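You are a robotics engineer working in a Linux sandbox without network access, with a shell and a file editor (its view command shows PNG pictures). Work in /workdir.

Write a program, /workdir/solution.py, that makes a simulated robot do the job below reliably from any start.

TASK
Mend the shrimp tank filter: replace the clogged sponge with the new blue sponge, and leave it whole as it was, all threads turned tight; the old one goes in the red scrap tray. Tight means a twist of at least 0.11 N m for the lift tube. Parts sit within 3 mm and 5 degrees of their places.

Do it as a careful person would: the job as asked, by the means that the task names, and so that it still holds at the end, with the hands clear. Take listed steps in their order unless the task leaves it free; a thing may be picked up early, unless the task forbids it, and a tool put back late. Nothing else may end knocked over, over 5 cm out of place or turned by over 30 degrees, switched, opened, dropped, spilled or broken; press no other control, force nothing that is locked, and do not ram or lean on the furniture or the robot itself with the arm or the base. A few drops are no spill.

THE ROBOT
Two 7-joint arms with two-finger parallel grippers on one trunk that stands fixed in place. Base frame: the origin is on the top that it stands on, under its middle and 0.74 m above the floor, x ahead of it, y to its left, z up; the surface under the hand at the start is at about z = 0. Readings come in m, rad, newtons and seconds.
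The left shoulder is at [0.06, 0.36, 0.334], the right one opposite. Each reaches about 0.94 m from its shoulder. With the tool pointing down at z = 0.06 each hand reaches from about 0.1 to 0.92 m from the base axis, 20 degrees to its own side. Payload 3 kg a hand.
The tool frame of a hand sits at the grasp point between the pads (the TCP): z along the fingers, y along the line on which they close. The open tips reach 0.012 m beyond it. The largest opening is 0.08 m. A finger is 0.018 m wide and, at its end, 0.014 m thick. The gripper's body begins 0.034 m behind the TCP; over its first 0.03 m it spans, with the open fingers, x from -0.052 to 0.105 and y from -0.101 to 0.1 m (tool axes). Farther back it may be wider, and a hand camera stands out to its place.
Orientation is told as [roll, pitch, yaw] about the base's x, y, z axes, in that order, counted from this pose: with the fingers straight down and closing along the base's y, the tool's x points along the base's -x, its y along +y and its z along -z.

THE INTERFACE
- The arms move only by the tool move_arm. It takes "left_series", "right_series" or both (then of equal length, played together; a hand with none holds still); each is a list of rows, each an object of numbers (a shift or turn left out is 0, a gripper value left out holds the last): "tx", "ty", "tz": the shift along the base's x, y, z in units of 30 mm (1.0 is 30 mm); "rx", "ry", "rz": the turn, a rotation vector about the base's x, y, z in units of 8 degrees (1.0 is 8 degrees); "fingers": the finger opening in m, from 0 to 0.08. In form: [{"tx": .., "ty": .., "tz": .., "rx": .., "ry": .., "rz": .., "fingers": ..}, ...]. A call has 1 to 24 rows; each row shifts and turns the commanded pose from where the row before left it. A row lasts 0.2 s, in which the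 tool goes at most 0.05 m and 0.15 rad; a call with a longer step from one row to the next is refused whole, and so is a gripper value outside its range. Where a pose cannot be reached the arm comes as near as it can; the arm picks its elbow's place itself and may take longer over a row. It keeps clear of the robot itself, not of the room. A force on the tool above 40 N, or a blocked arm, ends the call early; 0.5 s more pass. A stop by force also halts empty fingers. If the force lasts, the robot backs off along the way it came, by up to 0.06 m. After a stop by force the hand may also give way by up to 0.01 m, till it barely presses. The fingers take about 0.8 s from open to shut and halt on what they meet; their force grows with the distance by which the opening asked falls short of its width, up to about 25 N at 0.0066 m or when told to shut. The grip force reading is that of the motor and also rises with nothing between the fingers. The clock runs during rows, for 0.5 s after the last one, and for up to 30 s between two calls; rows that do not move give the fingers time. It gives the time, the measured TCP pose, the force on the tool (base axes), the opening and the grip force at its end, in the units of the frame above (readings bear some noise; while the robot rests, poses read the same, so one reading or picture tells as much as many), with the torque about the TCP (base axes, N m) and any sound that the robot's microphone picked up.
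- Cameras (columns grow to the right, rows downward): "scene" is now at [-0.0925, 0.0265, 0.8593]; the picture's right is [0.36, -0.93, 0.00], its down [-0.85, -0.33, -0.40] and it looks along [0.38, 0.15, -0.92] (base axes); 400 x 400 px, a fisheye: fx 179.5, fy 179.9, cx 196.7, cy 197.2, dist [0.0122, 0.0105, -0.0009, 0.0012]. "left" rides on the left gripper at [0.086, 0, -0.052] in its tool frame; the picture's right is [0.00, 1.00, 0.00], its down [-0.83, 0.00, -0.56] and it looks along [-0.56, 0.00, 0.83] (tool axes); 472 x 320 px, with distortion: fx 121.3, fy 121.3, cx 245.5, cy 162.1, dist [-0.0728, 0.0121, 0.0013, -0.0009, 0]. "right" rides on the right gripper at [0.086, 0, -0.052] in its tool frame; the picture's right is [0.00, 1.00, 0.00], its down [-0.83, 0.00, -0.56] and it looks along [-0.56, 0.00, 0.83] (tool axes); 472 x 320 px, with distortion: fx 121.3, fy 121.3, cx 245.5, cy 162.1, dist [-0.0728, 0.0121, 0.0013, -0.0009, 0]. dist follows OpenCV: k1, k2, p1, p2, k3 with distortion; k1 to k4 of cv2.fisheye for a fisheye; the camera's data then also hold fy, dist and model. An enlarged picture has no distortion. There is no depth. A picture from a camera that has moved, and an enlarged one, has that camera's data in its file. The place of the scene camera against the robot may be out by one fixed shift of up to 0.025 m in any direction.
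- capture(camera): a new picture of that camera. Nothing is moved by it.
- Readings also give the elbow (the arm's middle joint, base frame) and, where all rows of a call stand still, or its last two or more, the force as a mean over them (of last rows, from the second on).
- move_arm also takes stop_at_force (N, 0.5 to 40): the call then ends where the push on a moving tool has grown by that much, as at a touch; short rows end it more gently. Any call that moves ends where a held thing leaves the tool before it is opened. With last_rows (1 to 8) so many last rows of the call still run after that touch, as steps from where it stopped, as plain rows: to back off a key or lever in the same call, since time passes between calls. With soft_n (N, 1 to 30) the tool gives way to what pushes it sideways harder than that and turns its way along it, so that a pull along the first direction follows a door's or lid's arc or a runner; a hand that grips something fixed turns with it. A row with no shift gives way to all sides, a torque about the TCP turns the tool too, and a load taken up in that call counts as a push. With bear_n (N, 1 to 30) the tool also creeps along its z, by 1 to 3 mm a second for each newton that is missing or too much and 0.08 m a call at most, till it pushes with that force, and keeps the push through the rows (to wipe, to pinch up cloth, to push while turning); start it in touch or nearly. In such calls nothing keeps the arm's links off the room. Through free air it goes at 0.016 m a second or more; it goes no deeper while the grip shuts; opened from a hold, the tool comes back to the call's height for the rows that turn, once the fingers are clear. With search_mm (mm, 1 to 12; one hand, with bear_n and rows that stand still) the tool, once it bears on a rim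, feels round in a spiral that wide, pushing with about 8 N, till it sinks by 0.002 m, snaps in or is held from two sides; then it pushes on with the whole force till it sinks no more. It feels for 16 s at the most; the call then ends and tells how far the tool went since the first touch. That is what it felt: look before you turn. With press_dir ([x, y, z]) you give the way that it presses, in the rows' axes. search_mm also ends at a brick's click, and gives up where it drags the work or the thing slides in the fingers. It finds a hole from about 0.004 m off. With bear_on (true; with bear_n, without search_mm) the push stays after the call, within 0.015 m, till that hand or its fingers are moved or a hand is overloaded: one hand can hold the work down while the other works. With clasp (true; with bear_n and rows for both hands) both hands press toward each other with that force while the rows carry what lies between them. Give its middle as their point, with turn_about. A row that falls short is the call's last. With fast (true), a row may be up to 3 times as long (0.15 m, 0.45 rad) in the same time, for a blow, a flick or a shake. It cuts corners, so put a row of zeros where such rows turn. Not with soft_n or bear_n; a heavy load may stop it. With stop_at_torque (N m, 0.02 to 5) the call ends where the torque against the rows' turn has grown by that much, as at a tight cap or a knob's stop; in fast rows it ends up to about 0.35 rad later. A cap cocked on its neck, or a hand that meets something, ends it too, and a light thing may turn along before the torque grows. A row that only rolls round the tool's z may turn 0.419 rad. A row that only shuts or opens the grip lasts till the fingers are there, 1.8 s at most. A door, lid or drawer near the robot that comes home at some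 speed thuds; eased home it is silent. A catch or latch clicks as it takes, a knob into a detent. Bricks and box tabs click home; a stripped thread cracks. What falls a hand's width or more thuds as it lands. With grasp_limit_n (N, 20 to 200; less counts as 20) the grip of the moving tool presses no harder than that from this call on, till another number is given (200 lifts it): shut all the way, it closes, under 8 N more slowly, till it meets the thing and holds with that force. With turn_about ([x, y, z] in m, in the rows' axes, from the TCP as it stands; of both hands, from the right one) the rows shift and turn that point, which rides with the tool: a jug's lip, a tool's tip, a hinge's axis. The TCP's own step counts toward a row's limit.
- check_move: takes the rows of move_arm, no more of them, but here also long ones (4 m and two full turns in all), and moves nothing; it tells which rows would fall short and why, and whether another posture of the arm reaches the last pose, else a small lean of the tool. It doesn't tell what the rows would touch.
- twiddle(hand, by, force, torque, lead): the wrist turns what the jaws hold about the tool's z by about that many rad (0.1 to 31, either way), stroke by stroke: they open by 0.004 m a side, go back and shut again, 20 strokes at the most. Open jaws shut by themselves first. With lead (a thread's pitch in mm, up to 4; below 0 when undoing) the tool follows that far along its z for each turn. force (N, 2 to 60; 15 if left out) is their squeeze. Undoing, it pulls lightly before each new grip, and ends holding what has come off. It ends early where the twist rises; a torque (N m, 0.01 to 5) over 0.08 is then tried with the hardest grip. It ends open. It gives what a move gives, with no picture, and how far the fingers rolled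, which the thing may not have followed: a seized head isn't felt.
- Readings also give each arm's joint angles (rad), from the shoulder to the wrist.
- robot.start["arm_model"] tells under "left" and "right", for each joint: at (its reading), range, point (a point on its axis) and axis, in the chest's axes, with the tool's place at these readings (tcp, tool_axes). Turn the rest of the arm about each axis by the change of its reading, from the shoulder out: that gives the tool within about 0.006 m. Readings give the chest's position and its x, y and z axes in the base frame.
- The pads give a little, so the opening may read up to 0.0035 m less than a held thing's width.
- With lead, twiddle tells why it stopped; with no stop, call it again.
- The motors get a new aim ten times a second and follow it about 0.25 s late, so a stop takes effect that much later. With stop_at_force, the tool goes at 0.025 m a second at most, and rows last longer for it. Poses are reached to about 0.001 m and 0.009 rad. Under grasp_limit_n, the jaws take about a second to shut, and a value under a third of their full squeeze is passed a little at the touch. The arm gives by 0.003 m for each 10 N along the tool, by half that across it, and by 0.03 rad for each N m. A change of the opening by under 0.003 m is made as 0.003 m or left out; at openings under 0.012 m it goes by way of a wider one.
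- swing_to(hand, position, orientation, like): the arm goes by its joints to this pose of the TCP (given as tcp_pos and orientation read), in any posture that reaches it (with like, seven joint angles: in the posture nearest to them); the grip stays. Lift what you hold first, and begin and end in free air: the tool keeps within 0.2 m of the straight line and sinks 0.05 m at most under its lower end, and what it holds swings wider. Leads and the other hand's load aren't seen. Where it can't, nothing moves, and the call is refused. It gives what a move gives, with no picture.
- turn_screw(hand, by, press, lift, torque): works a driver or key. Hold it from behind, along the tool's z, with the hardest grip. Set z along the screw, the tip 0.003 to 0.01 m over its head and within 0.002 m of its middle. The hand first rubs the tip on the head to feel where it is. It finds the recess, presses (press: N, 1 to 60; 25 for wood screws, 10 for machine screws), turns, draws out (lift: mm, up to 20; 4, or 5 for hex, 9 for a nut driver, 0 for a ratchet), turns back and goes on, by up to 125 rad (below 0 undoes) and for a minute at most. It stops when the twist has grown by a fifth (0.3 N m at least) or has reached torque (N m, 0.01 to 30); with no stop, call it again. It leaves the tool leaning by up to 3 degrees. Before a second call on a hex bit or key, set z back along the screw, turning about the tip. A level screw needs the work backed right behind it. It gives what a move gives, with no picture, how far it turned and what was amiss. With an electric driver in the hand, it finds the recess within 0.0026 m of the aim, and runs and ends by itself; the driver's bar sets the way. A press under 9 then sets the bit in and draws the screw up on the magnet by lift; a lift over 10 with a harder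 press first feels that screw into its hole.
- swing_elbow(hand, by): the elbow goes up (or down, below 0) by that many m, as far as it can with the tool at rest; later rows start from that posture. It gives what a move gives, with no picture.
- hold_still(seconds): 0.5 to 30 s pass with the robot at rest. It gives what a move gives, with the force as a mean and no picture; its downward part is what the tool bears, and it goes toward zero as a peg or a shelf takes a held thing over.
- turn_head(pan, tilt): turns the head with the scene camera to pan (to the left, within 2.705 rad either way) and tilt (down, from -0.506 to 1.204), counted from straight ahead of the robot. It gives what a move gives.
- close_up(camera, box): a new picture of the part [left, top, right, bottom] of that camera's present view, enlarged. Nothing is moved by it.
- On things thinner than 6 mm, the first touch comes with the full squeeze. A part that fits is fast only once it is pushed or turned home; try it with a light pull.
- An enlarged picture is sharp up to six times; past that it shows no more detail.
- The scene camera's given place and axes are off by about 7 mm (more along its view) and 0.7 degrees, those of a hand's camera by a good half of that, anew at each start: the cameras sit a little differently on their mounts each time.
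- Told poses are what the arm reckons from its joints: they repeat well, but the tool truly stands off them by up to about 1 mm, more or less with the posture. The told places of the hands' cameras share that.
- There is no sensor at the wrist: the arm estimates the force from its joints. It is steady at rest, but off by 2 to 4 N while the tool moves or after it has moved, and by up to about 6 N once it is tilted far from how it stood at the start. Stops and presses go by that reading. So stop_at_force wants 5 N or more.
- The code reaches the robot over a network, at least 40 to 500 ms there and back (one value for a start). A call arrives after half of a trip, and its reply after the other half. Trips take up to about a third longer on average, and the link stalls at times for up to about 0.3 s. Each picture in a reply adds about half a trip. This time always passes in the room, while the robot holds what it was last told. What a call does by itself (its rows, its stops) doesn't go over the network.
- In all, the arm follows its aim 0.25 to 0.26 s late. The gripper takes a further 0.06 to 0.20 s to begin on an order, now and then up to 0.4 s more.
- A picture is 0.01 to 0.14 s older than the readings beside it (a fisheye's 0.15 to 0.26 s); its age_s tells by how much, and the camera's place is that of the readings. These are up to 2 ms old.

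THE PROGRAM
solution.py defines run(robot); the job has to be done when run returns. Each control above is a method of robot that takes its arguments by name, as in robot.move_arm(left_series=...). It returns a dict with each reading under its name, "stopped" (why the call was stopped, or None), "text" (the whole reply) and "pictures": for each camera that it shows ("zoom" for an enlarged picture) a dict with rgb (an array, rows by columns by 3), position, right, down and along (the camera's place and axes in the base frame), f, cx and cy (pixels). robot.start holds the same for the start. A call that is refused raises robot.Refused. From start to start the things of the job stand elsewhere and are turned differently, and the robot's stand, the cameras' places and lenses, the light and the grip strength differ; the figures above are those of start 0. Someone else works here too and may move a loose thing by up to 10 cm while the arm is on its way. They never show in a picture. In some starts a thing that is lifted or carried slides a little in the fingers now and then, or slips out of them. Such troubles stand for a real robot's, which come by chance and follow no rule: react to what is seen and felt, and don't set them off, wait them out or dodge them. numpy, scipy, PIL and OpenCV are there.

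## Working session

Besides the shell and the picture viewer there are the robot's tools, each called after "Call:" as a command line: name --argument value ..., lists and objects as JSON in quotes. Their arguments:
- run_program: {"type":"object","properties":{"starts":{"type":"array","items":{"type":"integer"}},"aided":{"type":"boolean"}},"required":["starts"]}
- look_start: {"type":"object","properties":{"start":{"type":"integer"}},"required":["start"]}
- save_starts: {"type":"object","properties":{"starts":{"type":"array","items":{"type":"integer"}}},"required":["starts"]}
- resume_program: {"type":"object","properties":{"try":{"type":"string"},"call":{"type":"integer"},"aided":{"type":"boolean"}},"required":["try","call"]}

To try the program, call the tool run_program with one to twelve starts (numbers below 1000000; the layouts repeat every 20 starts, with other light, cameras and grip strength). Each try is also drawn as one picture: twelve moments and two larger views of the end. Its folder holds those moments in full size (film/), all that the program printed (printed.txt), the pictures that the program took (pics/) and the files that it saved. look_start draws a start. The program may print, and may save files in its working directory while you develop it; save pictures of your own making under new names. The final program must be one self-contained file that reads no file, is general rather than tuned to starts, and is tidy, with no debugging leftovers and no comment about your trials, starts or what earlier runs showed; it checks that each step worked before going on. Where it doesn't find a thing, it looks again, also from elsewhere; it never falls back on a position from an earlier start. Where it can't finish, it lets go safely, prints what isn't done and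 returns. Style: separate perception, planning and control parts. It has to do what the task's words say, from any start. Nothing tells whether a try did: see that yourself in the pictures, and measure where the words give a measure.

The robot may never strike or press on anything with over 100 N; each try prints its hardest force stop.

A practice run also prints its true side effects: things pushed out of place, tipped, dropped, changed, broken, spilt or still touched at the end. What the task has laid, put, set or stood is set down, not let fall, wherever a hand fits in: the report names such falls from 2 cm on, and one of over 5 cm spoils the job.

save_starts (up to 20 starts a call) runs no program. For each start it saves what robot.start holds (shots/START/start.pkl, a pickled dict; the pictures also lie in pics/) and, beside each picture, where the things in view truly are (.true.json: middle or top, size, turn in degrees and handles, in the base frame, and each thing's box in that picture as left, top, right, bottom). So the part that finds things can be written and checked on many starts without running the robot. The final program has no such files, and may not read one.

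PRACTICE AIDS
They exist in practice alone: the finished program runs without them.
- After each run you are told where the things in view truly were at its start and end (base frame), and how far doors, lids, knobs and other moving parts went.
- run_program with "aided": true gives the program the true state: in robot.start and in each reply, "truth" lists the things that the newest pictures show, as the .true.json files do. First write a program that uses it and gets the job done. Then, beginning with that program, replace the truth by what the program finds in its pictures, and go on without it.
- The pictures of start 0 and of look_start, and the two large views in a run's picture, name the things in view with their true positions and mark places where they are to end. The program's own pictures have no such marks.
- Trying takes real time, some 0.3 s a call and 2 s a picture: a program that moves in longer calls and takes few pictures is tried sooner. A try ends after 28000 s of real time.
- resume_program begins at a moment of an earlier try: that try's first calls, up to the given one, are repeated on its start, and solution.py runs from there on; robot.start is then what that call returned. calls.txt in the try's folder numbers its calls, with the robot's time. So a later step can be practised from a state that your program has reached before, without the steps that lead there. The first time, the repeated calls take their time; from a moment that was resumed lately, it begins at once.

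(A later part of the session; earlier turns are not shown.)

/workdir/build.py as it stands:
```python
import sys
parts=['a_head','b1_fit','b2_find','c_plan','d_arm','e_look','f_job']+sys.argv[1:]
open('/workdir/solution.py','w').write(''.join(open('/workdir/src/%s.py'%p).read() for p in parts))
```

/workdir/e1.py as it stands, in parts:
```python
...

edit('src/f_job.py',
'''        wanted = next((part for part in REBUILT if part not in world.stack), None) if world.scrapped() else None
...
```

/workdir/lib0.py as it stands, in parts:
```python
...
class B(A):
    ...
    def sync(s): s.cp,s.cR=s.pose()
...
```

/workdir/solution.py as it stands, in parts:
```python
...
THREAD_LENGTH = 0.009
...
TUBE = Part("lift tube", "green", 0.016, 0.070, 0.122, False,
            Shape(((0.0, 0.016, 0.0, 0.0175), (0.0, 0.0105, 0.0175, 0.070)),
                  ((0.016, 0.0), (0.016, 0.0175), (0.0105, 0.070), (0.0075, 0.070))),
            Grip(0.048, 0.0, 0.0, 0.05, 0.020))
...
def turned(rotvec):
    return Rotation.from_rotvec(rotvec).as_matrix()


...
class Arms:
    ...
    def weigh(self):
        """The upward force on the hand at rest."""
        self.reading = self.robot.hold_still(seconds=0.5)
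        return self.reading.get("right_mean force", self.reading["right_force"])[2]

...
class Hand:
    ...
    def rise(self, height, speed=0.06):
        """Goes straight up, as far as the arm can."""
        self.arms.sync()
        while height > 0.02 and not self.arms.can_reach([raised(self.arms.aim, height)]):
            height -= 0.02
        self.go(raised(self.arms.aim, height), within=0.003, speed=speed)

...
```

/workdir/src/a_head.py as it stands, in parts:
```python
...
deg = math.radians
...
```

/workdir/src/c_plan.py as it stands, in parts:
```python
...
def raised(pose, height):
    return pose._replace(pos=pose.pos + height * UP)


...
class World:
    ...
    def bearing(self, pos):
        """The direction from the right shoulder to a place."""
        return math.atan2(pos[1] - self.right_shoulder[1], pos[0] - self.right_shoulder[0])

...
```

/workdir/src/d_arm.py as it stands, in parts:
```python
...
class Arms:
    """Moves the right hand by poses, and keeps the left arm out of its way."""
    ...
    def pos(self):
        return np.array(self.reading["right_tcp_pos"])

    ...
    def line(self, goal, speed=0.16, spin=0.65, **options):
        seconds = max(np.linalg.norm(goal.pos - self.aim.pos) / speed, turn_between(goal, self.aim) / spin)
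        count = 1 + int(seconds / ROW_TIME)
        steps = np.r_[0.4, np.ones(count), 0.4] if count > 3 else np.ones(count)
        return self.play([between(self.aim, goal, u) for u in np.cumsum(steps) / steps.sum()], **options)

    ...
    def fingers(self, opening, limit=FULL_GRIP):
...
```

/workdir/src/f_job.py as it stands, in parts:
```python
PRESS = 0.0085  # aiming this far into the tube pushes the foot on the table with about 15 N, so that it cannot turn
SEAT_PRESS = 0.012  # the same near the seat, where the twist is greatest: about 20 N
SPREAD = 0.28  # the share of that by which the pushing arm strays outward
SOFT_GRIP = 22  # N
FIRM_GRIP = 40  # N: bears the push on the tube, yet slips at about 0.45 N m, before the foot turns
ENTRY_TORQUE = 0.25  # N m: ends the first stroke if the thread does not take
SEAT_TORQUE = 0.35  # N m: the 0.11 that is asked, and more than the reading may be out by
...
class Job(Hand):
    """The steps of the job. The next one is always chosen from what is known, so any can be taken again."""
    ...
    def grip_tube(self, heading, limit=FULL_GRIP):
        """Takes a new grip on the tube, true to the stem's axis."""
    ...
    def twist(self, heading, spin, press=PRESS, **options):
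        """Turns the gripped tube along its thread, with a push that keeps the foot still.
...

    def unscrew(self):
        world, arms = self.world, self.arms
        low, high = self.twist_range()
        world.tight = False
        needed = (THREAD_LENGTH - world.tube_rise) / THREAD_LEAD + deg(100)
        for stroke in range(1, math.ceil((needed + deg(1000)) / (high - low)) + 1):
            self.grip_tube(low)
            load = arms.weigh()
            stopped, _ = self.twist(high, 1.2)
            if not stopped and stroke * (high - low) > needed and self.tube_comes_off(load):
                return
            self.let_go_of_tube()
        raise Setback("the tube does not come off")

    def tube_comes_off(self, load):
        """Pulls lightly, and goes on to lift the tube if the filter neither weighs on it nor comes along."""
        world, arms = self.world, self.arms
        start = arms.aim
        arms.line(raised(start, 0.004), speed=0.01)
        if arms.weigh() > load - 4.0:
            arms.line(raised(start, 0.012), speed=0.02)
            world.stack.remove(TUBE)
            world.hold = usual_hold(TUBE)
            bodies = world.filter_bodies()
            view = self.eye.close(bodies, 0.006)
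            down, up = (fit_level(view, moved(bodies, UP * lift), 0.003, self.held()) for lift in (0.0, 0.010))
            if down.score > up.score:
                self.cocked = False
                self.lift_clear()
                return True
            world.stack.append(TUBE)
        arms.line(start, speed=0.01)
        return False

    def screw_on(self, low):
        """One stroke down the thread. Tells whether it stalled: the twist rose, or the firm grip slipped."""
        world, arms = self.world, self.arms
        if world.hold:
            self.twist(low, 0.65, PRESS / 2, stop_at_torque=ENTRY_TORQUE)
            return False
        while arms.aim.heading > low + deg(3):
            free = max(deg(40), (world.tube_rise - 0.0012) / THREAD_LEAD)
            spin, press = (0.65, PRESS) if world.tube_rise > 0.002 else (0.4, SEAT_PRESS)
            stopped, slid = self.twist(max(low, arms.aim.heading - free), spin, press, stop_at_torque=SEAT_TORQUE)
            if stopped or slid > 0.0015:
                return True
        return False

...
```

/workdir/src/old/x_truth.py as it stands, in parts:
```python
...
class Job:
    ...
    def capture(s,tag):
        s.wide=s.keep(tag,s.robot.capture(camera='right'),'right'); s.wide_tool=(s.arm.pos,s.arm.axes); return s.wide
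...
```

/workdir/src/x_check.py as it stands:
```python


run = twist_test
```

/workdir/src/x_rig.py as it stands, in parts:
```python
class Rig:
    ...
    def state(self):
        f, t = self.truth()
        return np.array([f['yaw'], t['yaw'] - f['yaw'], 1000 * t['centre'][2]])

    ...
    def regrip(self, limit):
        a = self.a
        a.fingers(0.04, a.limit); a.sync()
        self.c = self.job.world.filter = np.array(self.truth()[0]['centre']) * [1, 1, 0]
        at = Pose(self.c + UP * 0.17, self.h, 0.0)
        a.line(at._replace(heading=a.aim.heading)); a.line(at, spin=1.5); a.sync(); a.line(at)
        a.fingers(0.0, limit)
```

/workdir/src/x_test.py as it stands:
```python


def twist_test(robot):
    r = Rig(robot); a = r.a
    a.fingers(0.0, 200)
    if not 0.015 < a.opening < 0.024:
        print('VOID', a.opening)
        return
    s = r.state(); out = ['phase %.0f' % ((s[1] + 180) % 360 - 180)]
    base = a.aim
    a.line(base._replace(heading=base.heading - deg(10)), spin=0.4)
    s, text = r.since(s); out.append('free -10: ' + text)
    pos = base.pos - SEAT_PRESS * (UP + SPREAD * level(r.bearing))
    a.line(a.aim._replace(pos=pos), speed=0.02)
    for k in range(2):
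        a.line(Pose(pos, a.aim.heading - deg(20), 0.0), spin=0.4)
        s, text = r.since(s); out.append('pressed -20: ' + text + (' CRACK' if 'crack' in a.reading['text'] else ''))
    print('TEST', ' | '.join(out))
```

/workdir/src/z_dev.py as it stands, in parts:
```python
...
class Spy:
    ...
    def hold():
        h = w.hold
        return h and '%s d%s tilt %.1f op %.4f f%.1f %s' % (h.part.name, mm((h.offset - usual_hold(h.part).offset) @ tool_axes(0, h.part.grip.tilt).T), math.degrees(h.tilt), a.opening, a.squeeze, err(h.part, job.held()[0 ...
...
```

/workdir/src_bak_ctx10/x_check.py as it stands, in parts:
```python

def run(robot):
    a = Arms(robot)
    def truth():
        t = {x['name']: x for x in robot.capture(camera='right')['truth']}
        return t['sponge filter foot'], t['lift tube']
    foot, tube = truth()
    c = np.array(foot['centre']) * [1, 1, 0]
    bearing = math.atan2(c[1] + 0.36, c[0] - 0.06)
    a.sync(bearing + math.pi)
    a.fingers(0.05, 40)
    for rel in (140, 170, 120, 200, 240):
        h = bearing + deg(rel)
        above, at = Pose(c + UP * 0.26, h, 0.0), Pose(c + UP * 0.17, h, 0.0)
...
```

```bash
cd /workdir
for f in runs/*/trace.txt; do grep -h "check_hold lift tube" $f | grep -o " f[0-9.]*" | head -1; done | tr -d ' f' | sort -n | tr '\n' ' '
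python3 - <<'E'
s=open('src/x_test.py').read()
s=s.replace("a.fingers(0.0, 200)","a.fingers(0.0, 50)").replace("out = ['phase %.0f' % ((s[1] + 180) % 360 - 180)]","out = ['grip %.0f phase %.0f' % (a.squeeze, (s[1] + 180) % 360 - 180)]")
s=s.replace("    print('TEST', ' | '.join(out))\n","    print('TEST', ' | '.join(out))\n    return r\n")
open('src/x_test.py','w').write(s)
open('src/x_check.py','w').write("\n\ndef run(robot):\n    twist_test(robot)\n")
E
cat > src/x_exp.py <<'E'


def run(robot):
    r = twist_test(robot); a, job = r.a, r.job
    a.line(a.aim._replace(pos=a.pos))
    r.h = r.bearing + deg(300)
    def trial(limit, press):
        r.regrip(limit); sq = a.squeeze; s = r.state(); h0 = a.aim.heading
        stopped, slid = job.twist(h0 - deg(40), 0.4, press, stop_at_torque=SEAT_TORQUE)
        d = (r.state() - s + 180) % 360 - 180
        return h0, '%.0fN %s%.0f f%+.0f t%+.0f s%.1f' % (sq, '*' if stopped else '', math.degrees(h0 - a.aim.heading), d[0], d[1], slid * 1000)
    cases = ((40, 0.012), (40, 0.0095), (22, 0.012), (22, 0.008))
    for limit, press in cases:
        print('SEAT', limit, press, ' | '.join(trial(limit, press)[1] for _ in range(4)))
    for _ in range(4):
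        r.h = r.bearing + deg(250); r.regrip(40); job.twist(a.aim.heading + deg(50), 0.8)
    print('backed', r.state()); r.h = r.bearing + deg(300)
    for limit, press in cases:
        out = []
        for _ in range(4):
            h0, text = trial(limit, press); out.append(text); job.twist(h0, 0.8)
        print('FREE', limit, press, ' | '.join(out))
E
python3 build.py x_rig x_test x_exp; tail -n 3 runs/078_start132/calls.txt
```

```text
20.3 20.9 21.0 21.2 21.2 21.5 21.7 21.8 21.8 22.6 22.8 23.0 23.1 23.5 23.9 23.9 24.0 24.3 24.4 24.8 25.8 26.6 28.1 28.7 29.1 29.5 29.5 30.8 30.8 31.3 31.3 31.4 31.7 32.2 32.3 32.7 32.8 32.9 32.9 33.9 34.2 34.6 34.7 34.9 35.2 35.2 35.3 35.8 38.2 38.6 39.9 40.2 40.9 41.0 41.8 42.1 42.3 42.7 43.2 43.7 45.1 511 578.0 s move_arm
512 578.0 s capture
513 578.1 s close_up
```

Call:
resume_program --try "078_start132" --call 511 --aided true

```text
start 132: the program crashed; ended at 595 s after 9 calls; force stops 1, the hardest at 40 N; side effects: none; picture: runs/083_start132/film.png
truly, at the start (base frame, m): sponge filter foot middle [0.339, 0.285, 0.068], turned -52.0 degrees; filter stone basket middle [0.339, 0.285, 0.032], turned -52.0 degrees; blue sponge middle [0.33, 0.056, 0.018], turned -66.0 degrees; white sponge middle [0.339, 0.285, 0.093], turned -52.0 degrees; filter top plate middle [0.339, 0.285, 0.114], turned -52.0 degrees; lift tube middle [0.339, 0.285, 0.157], turned -52.0 degrees; clogged sponge middle [0.339, 0.285, 0.062], turned -52.0 degrees; filter scrap top [0.556, 0.073, 0.004], turned -36.0 degrees; red scrap tray middle [0.556, 0.073, 0.015], turned -36.0 degrees; sponge filter leaflet middle [0.526, 0.391, 0.133], turned -46.0 degrees
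truly, at the end (base frame, m): sponge filter foot middle [0.336, 0.278, 0.068], turned 116.0 degrees; filter stone basket middle [0.336, 0.277, 0.032], turned 114.0 degrees; blue sponge middle [0.336, 0.278, 0.124], turned 57.0 degrees; white sponge middle [0.336, 0.278, 0.093], turned 76.0 degrees; filter top plate middle [0.431, 0.149, 0.008], turned 105.0 degrees; lift tube middle [0.224, 0.164, 0.035], turned -16.0 degrees; clogged sponge middle [0.335, 0.279, 0.062], turned 103.0 degrees; sponge filter leaflet middle [0.526, 0.391, 0.133], turned -46.0 degrees; red scrap tray middle [0.556, 0.073, 0.015], turned -36.0 degrees
VOID 0.0
Traceback (most recent call last):
  File "solution.py", line 1989, in run
    r = twist_test(robot); a, job = r.a, r.job
                                    ^^^
AttributeError: 'NoneType' object has no attribute 'a'
```

```bash
cd /workdir
python3 - <<'E'
s=open('src/x_exp.py').read()
s=s.replace("    cases = ((40","    print('down', trial(40, 0.0095)[1], trial(40, 0.0095)[1])\n    cases = ((40")
open('src/x_exp.py','w').write(s)
E
python3 build.py x_rig x_test x_exp; sed -n 54p runs/078_start132/calls.txt
```

```text
54 36.0 s move_arm
```

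Call:
resume_program --try "078_start132" --call 54 --aided true

```text
start 132: the program ran to its end; ended at 488 s after 469 calls; force stops 0; side effects: filter tube is still touched; picture: runs/084_start132/film.png
truly, at the start (base frame, m): sponge filter foot middle [0.339, 0.285, 0.068], turned -52.0 degrees; filter stone basket middle [0.339, 0.285, 0.032], turned -52.0 degrees; blue sponge middle [0.33, 0.056, 0.018], turned -66.0 degrees; white sponge middle [0.339, 0.285, 0.093], turned -52.0 degrees; filter top plate middle [0.339, 0.285, 0.114], turned -52.0 degrees; lift tube middle [0.339, 0.285, 0.157], turned -52.0 degrees; clogged sponge middle [0.339, 0.285, 0.062], turned -52.0 degrees; filter scrap top [0.556, 0.073, 0.004], turned -36.0 degrees; red scrap tray middle [0.556, 0.073, 0.015], turned -36.0 degrees; sponge filter leaflet middle [0.526, 0.391, 0.133], turned -46.0 degrees
truly, at the end (base frame, m): sponge filter foot middle [0.353, 0.247, 0.068], turned -87.0 degrees; filter stone basket middle [0.353, 0.247, 0.032], turned -87.0 degrees; blue sponge middle [0.33, 0.056, 0.018], turned -66.0 degrees; white sponge middle [0.353, 0.248, 0.093], turned -87.0 degrees; filter top plate middle [0.353, 0.248, 0.114], turned -86.0 degrees; lift tube middle [0.353, 0.247, 0.158], turned 41.0 degrees; clogged sponge middle [0.353, 0.248, 0.062], turned -87.0 degrees; filter scrap top [0.556, 0.073, 0.004], turned -36.0 degrees; sponge filter leaflet middle [0.526, 0.391, 0.133], turned -46.0 degrees; red scrap tray middle [0.556, 0.073, 0.015], turned -36.0 degrees
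TEST grip 24 phase 0 | free -10: foot -1 thread -9 | pressed -20: foot +0 thread -20 | pressed -20: foot +0 thread -20
down 25N 40 f-3 t-19 s-0.0 25N *40 f-3 t+1 s1.8
SEAT 40 0.012 25N 40 f-5 t-1 s1.9 | 25N *37 f-6 t+1 s1.9 | 25N *6 f+1 t+1 s0.6 | 25N *22 f+1 t-1 s2.4
SEAT 40 0.0095 25N *6 f+1 t+1 s1.0 | 25N 40 f-3 t-2 s1.9 | 25N *27 f+1 t+2 s1.9 | 25N 40 f-1 t-2 s2.2
SEAT 22 0.012 20N 40 f-4 t+0 s3.9 | 20N 40 f-5 t+0 s3.2 | 20N 40 f-4 t+0 s3.9 | 20N *16 f+1 t+1 s2.7
SEAT 22 0.008 20N 40 f-5 t-1 s2.1 | 20N *17 f+0 t+1 s1.9 | 20N 40 f-3 t-1 s1.9 | 20N 40 f-1 t+0 s1.6
backed [-94. 132. 158.]
FREE 40 0.012 25N 40 f+1 t-40 s-0.0 | 25N 40 f+1 t-41 s-0.2 | 25N 40 f+0 t-40 s0.2 | 25N 40 f+0 t-39 s0.1
FREE 40 0.0095 24N 40 f+1 t-40 s-0.1 | 25N 40 f+0 t-40 s0.4 | 25N 40 f+0 t-39 s-0.0 | 25N 40 f+0 t-39 s-0.1
FREE 22 0.012 20N 40 f+0 t-39 s-0.3 | 20N 40 f+0 t-40 s0.2 | 20N 40 f+0 t-39 s0.4 | 20N 40 f+0 t-40 s0.4
FREE 22 0.008 20N 40 f+0 t-41 s0.2 | 20N 40 f+0 t-40 s-0.0 | 20N 40 f+0 t-39 s0.1 | 20N 40 f+0 t-40 s0.2
```

```bash
cd /workdir && python3 - <<'E'
s=open('src/f_job.py').read()
def sub(a,b):
    global s
    assert s.count(a)==1,a
    s=s.replace(a,b)
sub('''SPREAD = 0.28  # the share of that by which''','''PRESS_PER_GRIP = 0.0004  # m/N: a grip bears this much of it and can still turn the tube home
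SPREAD = 0.28  # the share of that by which''')
sub('''FIRM_GRIP = 40  # N: bears the push on the tube, yet slips at about 0.45 N m, before the foot turns''',
    '''FIRM_GRIP = 40  # N: up to this grip the fingers slip on the seated tube before the foot turns''')
sub('''the twist rose, or the firm grip slipped."""''','''the twist rose, or the fingers slipped."""''')
sub('''            return False
        while arms.aim.heading > low + deg(3):''','''            return False
        seat_press = np.clip(PRESS_PER_GRIP * arms.squeeze, PRESS, SEAT_PRESS)
        while arms.aim.heading > low + deg(3):''')
sub("else (0.4, SEAT_PRESS)","else (0.4, seat_press)")
sub('''    def unscrew(self):
''','''    def unscrew(self):
        """Screws the tube off. Found at the top of its thread it is first pulled, for there it may bind if turned."""
''')
sub('''            load = arms.weigh()
            stopped, _ = self.twist(high, 1.2)''','''            load = arms.weigh()
            if stroke == 1 and world.tube_rise > THREAD_LENGTH - 0.002 and self.tube_comes_off(load):
                return
            stopped, _ = self.twist(high, 1.2)''')
open('src/f_job.py','w').write(s)
E
cat > src/x_drop2.py <<'E'


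def PREPARE(spy, job):
    f, done = job.lift_clear, []
    def lift_clear():
        if not done and job.world.hold and job.world.hold.part is TUBE:
            done.append(1); spy.say('INJECT drop'); job.arms.fingers(0.03); job.rise(0.04, speed=0.04); job.arms.fingers(0.0)
        return f()
    job.lift_clear = lift_clear
E
for f in runs/*/trace.txt; do v=$(grep -h "check_hold lift tube" $f | grep -o " f[0-9.]*" | head -1 | tr -d ' f'); [ -n "$v" ] && echo "$v $(echo $f | grep -o 'start[0-9]*')"; done | sort -n | head -14 | tr '\n' ';'
python3 build.py && awk 'length>120' solution.py | wc -l; python3 build.py z_dev x_drop2 x_rig x_test x_after
```

```text
20.3 start68;20.9 start50;21.0 start50;21.2 start69;21.2 start69;21.5 start69;21.7 start77;21.8 start71;21.8 start77;22.6 start95;22.8 start95;23.0 start95;23.1 start73;23.5 start76;0
```

Call:
run_program --starts '[132,68,50,73,69]' --aided true

```text
start 132: the program ran to its end; ended at 541 s after 513 calls; force stops 0; side effects: filter tube is still touched; picture: runs/085_start132/film.png
truly, at the start (base frame, m): sponge filter foot middle [0.339, 0.285, 0.068], turned -52.0 degrees; filter stone basket middle [0.339, 0.285, 0.032], turned -52.0 degrees; blue sponge middle [0.33, 0.056, 0.018], turned -66.0 degrees; white sponge middle [0.339, 0.285, 0.093], turned -52.0 degrees; filter top plate middle [0.339, 0.285, 0.114], turned -52.0 degrees; lift tube middle [0.339, 0.285, 0.157], turned -52.0 degrees; clogged sponge middle [0.339, 0.285, 0.062], turned -52.0 degrees; filter scrap top [0.556, 0.073, 0.004], turned -36.0 degrees; red scrap tray middle [0.556, 0.073, 0.015], turned -36.0 degrees; sponge filter leaflet middle [0.526, 0.391, 0.133], turned -46.0 degrees
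truly, at the end (base frame, m): sponge filter foot middle [0.332, 0.278, 0.068], turned -58.0 degrees; filter stone basket middle [0.332, 0.278, 0.032], turned -58.0 degrees; blue sponge middle [0.332, 0.278, 0.062], turned -104.0 degrees; white sponge middle [0.332, 0.278, 0.093], turned -57.0 degrees; filter top plate middle [0.333, 0.278, 0.113], turned -39.0 degrees; lift tube middle [0.332, 0.278, 0.156], turned -133.0 degrees; clogged sponge middle [0.551, 0.074, 0.022], turned -79.0 degrees; filter scrap top [0.556, 0.073, 0.004], turned -36.0 degrees; sponge filter leaflet middle [0.526, 0.391, 0.133], turned -46.0 degrees; red scrap tray middle [0.556, 0.073, 0.015], turned -36.0 degrees
undone [] | unscrew@118:the lift tube has slipped from th
TEST grip 25 phase -75 | free -10: foot -8 thread -1 | pressed -20: foot -1 thread +1 | pressed -20: foot +0 thread +0

start 68: the program ran to its end; ended at 697 s after 607 calls; force stops 0; side effects: filter tube is still touched; picture: runs/085_start68/film.png
truly, at the start (base frame, m): sponge filter foot middle [0.219, 0.206, 0.068], turned 11.0 degrees; filter stone basket middle [0.219, 0.206, 0.032], turned 11.0 degrees; blue sponge middle [0.467, 0.112, 0.018], turned -144.0 degrees; white sponge middle [0.219, 0.206, 0.093], turned 11.0 degrees; filter top plate middle [0.219, 0.206, 0.114], turned 11.0 degrees; lift tube middle [0.219, 0.206, 0.157], turned 11.0 degrees; clogged sponge middle [0.219, 0.206, 0.062], turned 11.0 degrees; filter scrap top [0.616, 0.135, 0.004], turned -40.0 degrees; sponge filter leaflet middle [0.405, 0.493, 0.133], turned -50.0 degrees; red scrap tray middle [0.616, 0.135, 0.015], turned -40.0 degrees
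truly, at the end (base frame, m): sponge filter foot middle [0.218, 0.199, 0.068], turned -2.0 degrees; filter stone basket middle [0.218, 0.199, 0.032], turned -2.0 degrees; blue sponge middle [0.218, 0.2, 0.062], turned -15.0 degrees; white sponge middle [0.219, 0.2, 0.092], turned 8.0 degrees; filter top plate middle [0.219, 0.199, 0.113], turned 2.0 degrees; lift tube middle [0.218, 0.199, 0.156], turned -93.0 degrees; clogged sponge middle [0.6, 0.148, 0.022], turned -12.0 degrees; filter scrap top [0.616, 0.135, 0.004], turned -40.0 degrees; sponge filter leaflet middle [0.405, 0.493, 0.133], turned -50.0 degrees; red scrap tray middle [0.616, 0.135, 0.015], turned -40.0 degrees
undone [] | unscrew@124:the lift tube has slipped from th | take@386:the fingers have missed the top plat
TEST grip 21 phase -90 | free -10: foot -9 thread -1 | pressed -20: foot +0 thread +0 | pressed -20: foot +0 thread +0

start 50: the program ran to its end; ended at 576 s after 516 calls; force stops 0; side effects: filter tube is still touched; picture: runs/085_start50/film.png
truly, at the start (base frame, m): sponge filter foot middle [0.291, 0.142, 0.068], turned -5.0 degrees; filter stone basket middle [0.291, 0.142, 0.032], turned -5.0 degrees; blue sponge middle [0.441, 0.052, 0.018], turned 44.0 degrees; white sponge middle [0.291, 0.142, 0.093], turned -5.0 degrees; filter top plate middle [0.291, 0.142, 0.114], turned -5.0 degrees; lift tube middle [0.291, 0.142, 0.157], turned -5.0 degrees; clogged sponge middle [0.291, 0.142, 0.062], turned -5.0 degrees; filter scrap top [0.422, -0.125, 0.004], turned -73.0 degrees; sponge filter leaflet middle [0.409, 0.404, 0.133], turned -55.0 degrees; red scrap tray middle [0.422, -0.125, 0.015], turned -73.0 degrees
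truly, at the end (base frame, m): sponge filter foot middle [0.291, 0.136, 0.068], turned -15.0 degrees; filter stone basket middle [0.291, 0.136, 0.032], turned -15.0 degrees; blue sponge middle [0.291, 0.136, 0.062], turned -21.0 degrees; white sponge middle [0.292, 0.136, 0.092], turned -21.0 degrees; filter top plate middle [0.292, 0.136, 0.113], turned -12.0 degrees; lift tube middle [0.291, 0.136, 0.156], turned -86.0 degrees; clogged sponge middle [0.416, -0.103, 0.022], turned -36.0 degrees; filter scrap top [0.42, -0.125, 0.004], turned -72.0 degrees; sponge filter leaflet middle [0.409, 0.404, 0.133], turned -55.0 degrees; red scrap tray middle [0.42, -0.125, 0.015], turned -72.0 degrees
undone [] | unscrew@118:the lift tube has slipped from th
TEST grip 21 phase -70 | free -10: foot -10 thread +0 | pressed -20: foot +0 thread +0 | pressed -20: foot +0 thread +0

start 73: the program ran to its end; ended at 590 s after 533 calls; force stops 0; side effects: filter tube is still touched; picture: runs/085_start73/film.png
truly, at the start (base frame, m): sponge filter foot middle [0.125, 0.144, 0.068], turned -25.0 degrees; filter stone basket middle [0.125, 0.144, 0.032], turned -25.0 degrees; blue sponge middle [0.179, -0.027, 0.018], turned -87.0 degrees; white sponge middle [0.125, 0.144, 0.093], turned -25.0 degrees; filter top plate middle [0.125, 0.144, 0.114], turned -25.0 degrees; lift tube middle [0.125, 0.144, 0.157], turned -25.0 degrees; clogged sponge middle [0.125, 0.144, 0.062], turned -25.0 degrees; filter scrap top [0.41, 0.026, 0.004], turned 141.0 degrees; sponge filter leaflet middle [0.404, 0.312, 0.133], turned -46.0 degrees; red scrap tray middle [0.41, 0.026, 0.015], turned 141.0 degrees; water test box middle [0.142, 0.721, 0.05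], turned -50.0 degrees
truly, at the end (base frame, m): sponge filter foot middle [0.12, 0.136, 0.068], turned -32.0 degrees; filter stone basket middle [0.12, 0.136, 0.032], turned -32.0 degrees; blue sponge middle [0.12, 0.135, 0.062], turned -92.0 degrees; white sponge middle [0.121, 0.136, 0.092], turned -17.0 degrees; filter top plate middle [0.121, 0.136, 0.113], turned -52.0 degrees; lift tube middle [0.12, 0.136, 0.156], turned -161.0 degrees; clogged sponge middle [0.394, 0.04, 0.022], turned -34.0 degrees; filter scrap top [0.41, 0.026, 0.004], turned 141.0 degrees; sponge filter leaflet middle [0.404, 0.312, 0.133], turned -46.0 degrees; red scrap tray middle [0.41, 0.026, 0.015], turned 141.0 degrees
undone [] | unscrew@127:the lift tube has slipped from th | take@307:something has been moved
TEST grip 23 phase -129 | free -10: foot -10 thread +0 | pressed -20: foot +0 thread +0 | pressed -20: foot +0 thread +0

start 69: the program ran to its end; ended at 657 s after 576 calls; force stops 0; side effects: filter tube is still touched; picture: runs/085_start69/film.png
truly, at the start (base frame, m): sponge filter foot middle [0.262, 0.288, 0.068], turned -70.0 degrees; filter stone basket middle [0.262, 0.288, 0.032], turned -70.0 degrees; blue sponge middle [0.344, 0.126, 0.018], turned 167.0 degrees; white sponge middle [0.262, 0.288, 0.093], turned -70.0 degrees; filter top plate middle [0.262, 0.288, 0.114], turned -70.0 degrees; lift tube middle [0.262, 0.288, 0.157], turned -70.0 degrees; clogged sponge middle [0.262, 0.288, 0.062], turned -70.0 degrees; filter scrap top [0.374, -0.089, 0.004], turned 54.0 degrees; sponge filter leaflet middle [0.437, 0.411, 0.133], turned -50.0 degrees; water test box middle [0.177, 0.757, 0.05], turned -50.0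 degrees; red scrap tray middle [0.374, -0.089, 0.015], turned 54.0 degrees
truly, at the end (base frame, m): sponge filter foot middle [0.256, 0.277, 0.068], turned -137.0 degrees; filter stone basket middle [0.257, 0.278, 0.032], turned -142.0 degrees; blue sponge middle [0.256, 0.278, 0.062], turned 170.0 degrees; white sponge middle [0.256, 0.278, 0.092], turned -150.0 degrees; filter top plate middle [0.257, 0.278, 0.113], turned -150.0 degrees; lift tube middle [0.256, 0.277, 0.156], turned -95.0 degrees; clogged sponge middle [0.383, -0.07, 0.022], turned -50.0 degrees; filter scrap top [0.373, -0.088, 0.004], turned 54.0 degrees; sponge filter leaflet middle [0.437, 0.411, 0.133], turned -50.0 degrees; red scrap tray middle [0.373, -0.088, 0.015], turned 54.0 degrees
undone [] | unscrew@121:the lift tube has slipped from th
TEST grip 21 phase 43 | free -10: foot -9 thread +0 | pressed -20: foot +0 thread +0 | pressed -20: foot +0 thread -1
```

```bash
cd /workdir
for s in 69 68 50; do echo "== $s"; awk '/== unscrew/{on=1} /== park lift/{on=0} /== mount lift tube/{on=1; print "MOUNT"} on' runs/085_start$s/trace.txt | awk '/^MOUNT/{printf "\nMOUNT "} / twist /{printf "%s%s(%s) ", ($4=="True"?"*":""), $8, $6} /screw_on/{printf "%s| ", ($4=="True"?"STALL":"")} /check_filter/{y=$NF} /measure_tube/{k++; if(y!=py || $5!=pr) printf "r%.1f:%s ", $5*1000, y; py=y; pr=$5} END{print ""}'; done
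```

```text
== 69
r0.3:y-70 r0.5:y-70 412(0.3) r2.7:y-70 412(0.2) r4.4:y-70 412(0.3) r6.4:y-70 412(0.3) r8.5:y-70 412(1.2) r8.9:y-70 r9.4:y-70 412(9.0) r9.5:y54 412(5.7) 
MOUNT *204(2.7) | r7.9:y-124 r7.5:y-124 172(0.3) | r5.8:y-124 r5.4:y-124 172(0.4) | r3.9:y-124 172(0.0) | r2.1:y-124 r1.5:y-124 372(0.1) 332(-1.6) 292(1.1) 252(0.1) 212(-0.2) 172(-0.7) | r0.4:y-128 r0.0:y-128 *398(1.3) STALL| 372(3.0) STALL| r0.2:y-129 r0.1:y-129 *374(2.8) STALL| r0.2:y-128 
== 68
r-0.1:y11 r0.5:y11 414(0.6) r2.4:y11 414(0.7) r4.5:y11 414(0.5) r6.6:y11 414(0.5) r8.3:y10 414(0.7) r8.8:y10 r9.7:y10 
MOUNT 174(0.1) | r7.4:y10 174(0.6) | r5.5:y10 r5.4:y10 174(0.5) | r3.7:y10 r3.5:y10 174(0.6) | r1.5:y10 r1.6:y10 362(-0.1) 322(0.2) 282(-1.0) 242(0.5) 202(-0.1) 174(1.0) | r0.4:y7 r0.2:y7 374(2.6) STALL| r0.3:y7 *395(2.1) STALL| r0.2:y7 r0.5:y7 *396(2.1) STALL| r0.1:y7 
== 50
r0.0:y-5 r0.3:y-5 405(0.3) r2.6:y-5 405(0.7) r4.6:y-5 405(0.7) r6.4:y-5 405(0.4) r8.3:y-5 405(0.9) r9.0:y-5 r9.7:y-5 
MOUNT 165(0.6) | r7.5:y-7 r7.3:y-7 165(0.4) | r5.6:y-7 r5.2:y-7 165(0.5) | r3.5:y-7 r3.2:y-7 165(0.5) | r1.4:y-7 r1.3:y-7 365(0.1) 325(0.1) 285(-0.3) 245(0.2) *210(0.5) STALL| r0.1:y-6 r0.0:y-6 *391(1.6) STALL| r0.3:y-6 r0.1:y-6 *395(1.1) STALL| r0.1:y-5 
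```

```bash
cd /workdir && awk '/INJECT/{on=1} /== park lift/{on=0} on' runs/085_start69/trace.txt | grep -v "match_filter\|fit_held\|match_on_stem" | cut -c1-130; cat resume.py
```

```text
 116  119.6   INJECT drop
 121  124.7  !! Setback('the lift tube has slipped from the hand')
 121  124.7 PRINT Setback: the lift tube has slipped from the hand.
 121  124.7 == back_off 
 123  127.0 == search 
 127  127.8   match_part lift tube score 0.46 err [ -85.  -103.5 -127. ] tilt 36/0
 128  127.8 == unscrew 
 133  138.2   check_filter ferr [0.5 0.8] y-70
 133  138.2  measure_tube rise 0.0089 [[0.262, 0.288, 0.166] y49 t0]
 138  143.6   check_filter ferr [0.3 0.2] y-70
 138  143.6  measure_tube rise 0.0094 [[0.262, 0.288, 0.166] y49 t0]
 144  151.0  tube_comes_off False
 147  157.0  twist False slid 9.0 head 412 z 0.1734 F -2.3 T 0.02
 150  160.4  tube_comes_off False
 154  166.0   check_filter ferr [-0.3  0.4] y54
 154  166.0  measure_tube rise 0.0095 [[0.26, 0.281, 0.166] y174 t0]
 160  175.9  twist False slid 5.7 head 412 z 0.1753 F -3.5 T -0.17
 166  181.1   check_hold lift tube d[-0.3  0.   3. ] tilt -0.0 op 0.0208 f21.2 err [-1.4 -0.  -0.1] tilt 0/1
 167  181.1   check_hold lift tube d[-0.4  0.   2.8] tilt -0.0 op 0.0208 f21.2 err [-1.5 -0.1 -0.3] tilt 0/1
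 167  181.1  tube_comes_off True
"""python3 resume.py RUN:CALL [RUN:CALL...] [extra src...]: dev build that restores the job's state of RUN at CALL (nearest by TCP)"""
import sys, pickle, base64, subprocess
subprocess.run(['python3', 'build.py', 'z_dev'] + [a for a in sys.argv[1:] if ':' not in a])
st = [(int(n), base64.b64encode(pickle.load(open('runs/%s/states.pkl' % r, 'rb'))[int(n)]).decode()) for r, n in (a.split(':') for a in sys.argv[1:] if ':' in a)]
open('solution.py', 'a').write('\nSTATE = %r\n' % st)
```

```bash
cd /workdir && sed -n 138,145p runs/085_start69/calls.txt | tr '\n' ';'; cat > src/x_exp.py <<'E'


def run(robot):
    job = Job.__new__(Job); a = job.arms = Arms(robot)
    job.world = w = type('W', (), dict(hold=None, tube_rise=0.009, bearing=lambda w, p: math.atan2(p[1] + 0.36, p[0] - 0.06)))()
    def state(tag):
        t = {x['name']: x for x in robot.capture(camera='right')['truth']}; f, u = t['sponge filter foot'], t['lift tube']
        print(tag, 'Fz', a.reading['right_force'][2], 'z %.1f' % (1000 * a.pos[2]), 'foot', f['yaw'], f['centre'][2], 'tube', u['yaw'], u['centre'][2])
        return np.array(f['centre']) * [1, 1, 0]
    a.reading = robot.hold_still(seconds=0.5)
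    w.filter = state('start'); b = w.bearing(w.filter); a.sync(b + deg(100))
    def pull():
        s = a.aim; a.line(raised(s, 0.004), speed=0.01); a.weigh(); state('pull'); a.line(s, speed=0.01)
    pull()
    for turn in (20, -25, 40, 40):
        state('%d slid %.1f' % (turn, 1000 * job.twist(a.aim.heading + deg(turn), 0.65)[1]))
    pull()
E
python3 build.py x_exp
```

```text
138 143.7 s close_up;139 144.6 s move_arm;140 146.3 s move_arm;141 147.3 s hold_still;142 148.7 s move_arm;143 149.8 s hold_still;144 151.0 s move_arm;145 152.0 s move_arm;
```

Call:
resume_program --try "085_start69" --call 141 --aided true

```text
start 69: the program ran to its end; ended at 170 s after 26 calls; force stops 0; side effects: filter tube is still touched; picture: runs/086_start69/film.png
truly, at the start (base frame, m): sponge filter foot middle [0.262, 0.288, 0.068], turned -70.0 degrees; filter stone basket middle [0.262, 0.288, 0.032], turned -70.0 degrees; blue sponge middle [0.344, 0.126, 0.018], turned 167.0 degrees; white sponge middle [0.262, 0.288, 0.093], turned -70.0 degrees; filter top plate middle [0.262, 0.288, 0.114], turned -70.0 degrees; lift tube middle [0.262, 0.288, 0.157], turned -70.0 degrees; clogged sponge middle [0.262, 0.288, 0.062], turned -70.0 degrees; filter scrap top [0.374, -0.089, 0.004], turned 54.0 degrees; sponge filter leaflet middle [0.437, 0.411, 0.133], turned -50.0 degrees; water test box middle [0.177, 0.757, 0.05], turned -50.0 degrees; red scrap tray middle [0.374, -0.089, 0.015], turned 54.0 degrees
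truly, at the end (base frame, m): sponge filter foot middle [0.263, 0.287, 0.068], turned -68.0 degrees; filter stone basket middle [0.263, 0.286, 0.032], turned -69.0 degrees; blue sponge middle [0.344, 0.126, 0.018], turned 167.0 degrees; white sponge middle [0.263, 0.287, 0.093], turned -69.0 degrees; filter top plate middle [0.263, 0.287, 0.114], turned -69.0 degrees; lift tube middle [0.263, 0.287, 0.166], turned 107.0 degrees; clogged sponge middle [0.263, 0.287, 0.062], turned -69.0 degrees; filter scrap top [0.374, -0.089, 0.004], turned 54.0 degrees; sponge filter leaflet middle [0.437, 0.411, 0.133], turned -50.0 degrees; red scrap tray middle [0.374, -0.089, 0.015], turned 54.0 degrees
start Fz 0.4 z 179.5 foot -70.0 0.068 tube 49.0 0.166
pull Fz -2.5 z 183.8 foot -70.0 0.068 tube 49.0 0.17
20 slid 2.4 Fz -2.3 z 178.1 foot -68.0 0.068 tube 52.0 0.166
-25 slid -0.0 Fz -1.5 z 177.9 foot -68.0 0.068 tube 27.0 0.166
40 slid -0.1 Fz -1.4 z 178.3 foot -68.0 0.068 tube 67.0 0.166
40 slid -0.2 Fz -1.0 z 178.8 foot -68.0 0.068 tube 107.0 0.166
pull Fz -4.6 z 182.5 foot -68.0 0.068 tube 107.0 0.171
```

```bash
cd /workdir && python3 - <<'E'
s=open('src/f_job.py').read()
def sub(a,b):
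    global s
    assert s.count(a)==1,a
    s=s.replace(a,b)
sub('''"""Screws the tube off. Found at the top of its thread it is first pulled, for there it may bind if turned."""''',
    '''"""Screws the tube off. If it has dropped back on the thread it binds, until it is turned in a little."""''')
sub('''            self.grip_tube(low)
            load = arms.weigh()
            if stroke == 1 and world.tube_rise > THREAD_LENGTH - 0.002 and self.tube_comes_off(load):
                return
''','''            binding = stroke == 1 and world.tube_rise > THREAD_LENGTH - 0.002
            self.grip_tube(low + deg(30) * binding)
            load = arms.weigh()
            if binding:
                self.twist(low, 0.4, stop_at_torque=SEAT_TORQUE)
''')
open('src/f_job.py','w').write(s)
E
python3 build.py && awk 'length>120' solution.py | wc -l; grep -n "tube_rise" src/e_look.py; python3 build.py z_dev x_drop2 x_rig x_test x_after
```

```text
0
198:                    world.tube_rise = above
```

Call:
run_program --starts '[69,132,95,71]' --aided true

```text
start 69: the program ran to its end; ended at 613 s after 546 calls; force stops 0; side effects: filter tube is still touched; picture: runs/087_start69/film.png
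truly, at the start (base frame, m): sponge filter foot middle [0.262, 0.288, 0.068], turned -70.0 degrees; filter stone basket middle [0.262, 0.288, 0.032], turned -70.0 degrees; blue sponge middle [0.344, 0.126, 0.018], turned 167.0 degrees; white sponge middle [0.262, 0.288, 0.093], turned -70.0 degrees; filter top plate middle [0.262, 0.288, 0.114], turned -70.0 degrees; lift tube middle [0.262, 0.288, 0.157], turned -70.0 degrees; clogged sponge middle [0.262, 0.288, 0.062], turned -70.0 degrees; filter scrap top [0.374, -0.089, 0.004], turned 54.0 degrees; sponge filter leaflet middle [0.437, 0.411, 0.133], turned -50.0 degrees; water test box middle [0.177, 0.757, 0.05], turned -50.0 degrees; red scrap tray middle [0.374, -0.089, 0.015], turned 54.0 degrees
truly, at the end (base frame, m): sponge filter foot middle [0.26, 0.287, 0.068], turned -78.0 degrees; filter stone basket middle [0.261, 0.288, 0.032], turned -78.0 degrees; blue sponge middle [0.261, 0.288, 0.062], turned 169.0 degrees; white sponge middle [0.26, 0.288, 0.092], turned -78.0 degrees; filter top plate middle [0.26, 0.287, 0.113], turned -58.0 degrees; lift tube middle [0.26, 0.287, 0.156], turned 162.0 degrees; clogged sponge middle [0.371, -0.085, 0.022], turned -63.0 degrees; filter scrap top [0.373, -0.088, 0.004], turned 54.0 degrees; sponge filter leaflet middle [0.437, 0.411, 0.133], turned -50.0 degrees; red scrap tray middle [0.373, -0.088, 0.015], turned 54.0 degrees
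undone [] | unscrew@116:the lift tube has slipped from th
TEST grip 21 phase -117 | free -10: foot -9 thread -1 | pressed -20: foot -1 thread -2 | pressed -20: foot +0 thread +0

start 132: the program ran to its end; ended at 592 s after 552 calls; force stops 0; side effects: filter tube is still touched; picture: runs/087_start132/film.png
truly, at the start (base frame, m): sponge filter foot middle [0.339, 0.285, 0.068], turned -52.0 degrees; filter stone basket middle [0.339, 0.285, 0.032], turned -52.0 degrees; blue sponge middle [0.33, 0.056, 0.018], turned -66.0 degrees; white sponge middle [0.339, 0.285, 0.093], turned -52.0 degrees; filter top plate middle [0.339, 0.285, 0.114], turned -52.0 degrees; lift tube middle [0.339, 0.285, 0.157], turned -52.0 degrees; clogged sponge middle [0.339, 0.285, 0.062], turned -52.0 degrees; filter scrap top [0.556, 0.073, 0.004], turned -36.0 degrees; red scrap tray middle [0.556, 0.073, 0.015], turned -36.0 degrees; sponge filter leaflet middle [0.526, 0.391, 0.133], turned -46.0 degrees
truly, at the end (base frame, m): sponge filter foot middle [0.327, 0.283, 0.068], turned -66.0 degrees; filter stone basket middle [0.327, 0.283, 0.032], turned -66.0 degrees; blue sponge middle [0.327, 0.283, 0.062], turned -114.0 degrees; white sponge middle [0.328, 0.284, 0.092], turned -69.0 degrees; filter top plate middle [0.327, 0.283, 0.113], turned -51.0 degrees; lift tube middle [0.327, 0.283, 0.156], turned 155.0 degrees; clogged sponge middle [0.536, 0.088, 0.022], turned -78.0 degrees; filter scrap top [0.556, 0.073, 0.004], turned -36.0 degrees; sponge filter leaflet middle [0.526, 0.391, 0.133], turned -46.0 degrees; red scrap tray middle [0.556, 0.073, 0.015], turned -36.0 degrees
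undone [] | unscrew@118:the lift tube has slipped from th
TEST grip 24 phase -137 | free -10: foot -9 thread -1 | pressed -20: foot +0 thread -1 | pressed -20: foot +0 thread +0

start 95: the program ran to its end; ended at 674 s after 624 calls; force stops 0; side effects: filter tube is still touched; picture: runs/087_start95/film.png
truly, at the start (base frame, m): sponge filter foot middle [0.371, 0.3, 0.068], turned -90.0 degrees; filter stone basket middle [0.371, 0.3, 0.032], turned -90.0 degrees; blue sponge middle [0.233, 0.159, 0.018], turned 28.0 degrees; white sponge middle [0.371, 0.3, 0.093], turned -90.0 degrees; filter top plate middle [0.371, 0.3, 0.114], turned -90.0 degrees; lift tube middle [0.371, 0.3, 0.157], turned -90.0 degrees; clogged sponge middle [0.371, 0.3, 0.062], turned -90.0 degrees; filter scrap top [0.516, 0.166, 0.004], turned -26.0 degrees; sponge filter leaflet middle [0.475, 0.505, 0.133], turned -46.0 degrees; red scrap tray middle [0.516, 0.166, 0.015], turned -26.0 degrees
truly, at the end (base frame, m): sponge filter foot middle [0.372, 0.29, 0.068], turned -111.0 degrees; filter stone basket middle [0.373, 0.291, 0.032], turned -110.0 degrees; blue sponge middle [0.373, 0.291, 0.062], turned -123.0 degrees; white sponge middle [0.372, 0.29, 0.092], turned -144.0 degrees; filter top plate middle [0.372, 0.29, 0.113], turned -120.0 degrees; lift tube middle [0.372, 0.29, 0.156], turned 145.0 degrees; clogged sponge middle [0.53, 0.157, 0.022], turned -76.0 degrees; filter scrap top [0.516, 0.166, 0.004], turned -26.0 degrees; sponge filter leaflet middle [0.475, 0.505, 0.133], turned -46.0 degrees; red scrap tray middle [0.516, 0.166, 0.015], turned -26.0 degrees
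undone [] | unscrew@124:the lift tube has slipped from th | take@225:the white sponge clings to the stem
TEST grip 23 phase -103 | free -10: foot -9 thread +0 | pressed -20: foot +0 thread -1 | pressed -20: foot -1 thread +0

start 71: the program ran to its end; ended at 677 s after 537 calls; force stops 0; side effects: filter tube is still touched; picture: runs/087_start71/film.png
truly, at the start (base frame, m): sponge filter foot middle [0.251, 0.334, 0.068], turned -82.0 degrees; filter stone basket middle [0.251, 0.334, 0.032], turned -82.0 degrees; blue sponge middle [0.413, 0.115, 0.018], turned -44.0 degrees; white sponge middle [0.251, 0.334, 0.093], turned -82.0 degrees; filter top plate middle [0.251, 0.334, 0.114], turned -82.0 degrees; lift tube middle [0.251, 0.334, 0.157], turned -82.0 degrees; clogged sponge middle [0.251, 0.334, 0.062], turned -82.0 degrees; filter scrap top [0.392, -0.063, 0.004], turned 8.0 degrees; sponge filter leaflet middle [0.466, 0.429, 0.133], turned -49.0 degrees; red scrap tray middle [0.392, -0.063, 0.015], turned 8.0 degrees
truly, at the end (base frame, m): sponge filter foot middle [0.248, 0.326, 0.068], turned -95.0 degrees; filter stone basket middle [0.247, 0.326, 0.032], turned -95.0 degrees; blue sponge middle [0.248, 0.325, 0.062], turned -97.0 degrees; white sponge middle [0.248, 0.326, 0.092], turned -76.0 degrees; filter top plate middle [0.248, 0.325, 0.113], turned -95.0 degrees; lift tube middle [0.248, 0.326, 0.156], turned 161.0 degrees; clogged sponge middle [0.389, -0.062, 0.022], turned -120.0 degrees; filter scrap top [0.392, -0.063, 0.004], turned 8.0 degrees; sponge filter leaflet middle [0.466, 0.429, 0.133], turned -49.0 degrees; red scrap tray middle [0.392, -0.063, 0.015], turned 8.0 degrees
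undone [] | unscrew@123:the lift tube has slipped from th
TEST grip 22 phase -104 | free -10: foot -10 thread +0 | pressed -20: foot +0 thread +0 | pressed -20: foot +0 thread +0
```

```bash
cd /workdir && python3 build.py && cp solution.py solution_088.py && python3 -c "import ast;ast.parse(open('solution.py').read())" && grep -c "truth\|pickle\|open(" solution.py; diff solution_067.py solution.py
```

```text
0
1336a1337
> PRESS_PER_GRIP = 0.0004  # m/N: a grip bears this much of it and can still turn the tube home
1339c1340
< FIRM_GRIP = 40  # N: bears the push on the tube, yet slips at about 0.45 N m, before the foot turns
---
> FIRM_GRIP = 40  # N: up to this grip the fingers slip on the seated tube before the foot turns
1515a1517
>         """Screws the tube off. If it has dropped back on the thread it binds, until it is turned in a little."""
1521c1523,1524
<             self.grip_tube(low)
---
>             binding = stroke == 1 and world.tube_rise > THREAD_LENGTH - 0.002
>             self.grip_tube(low + deg(30) * binding)
1522a1526,1527
>             if binding:
>                 self.twist(low, 0.4, stop_at_torque=SEAT_TORQUE)
1550c1555
<         """One stroke down the thread. Tells whether it stalled: the twist rose, or the firm grip slipped."""
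---
>         """One stroke down the thread. Tells whether it stalled: the twist rose, or the fingers slipped."""
1554a1560
>         seat_press = np.clip(PRESS_PER_GRIP * arms.squeeze, PRESS, SEAT_PRESS)
1557c1563
<             spin, press = (0.65, PRESS) if world.tube_rise > 0.002 else (0.4, SEAT_PRESS)
---
>             spin, press = (0.65, PRESS) if world.tube_rise > 0.002 else (0.4, seat_press)
```

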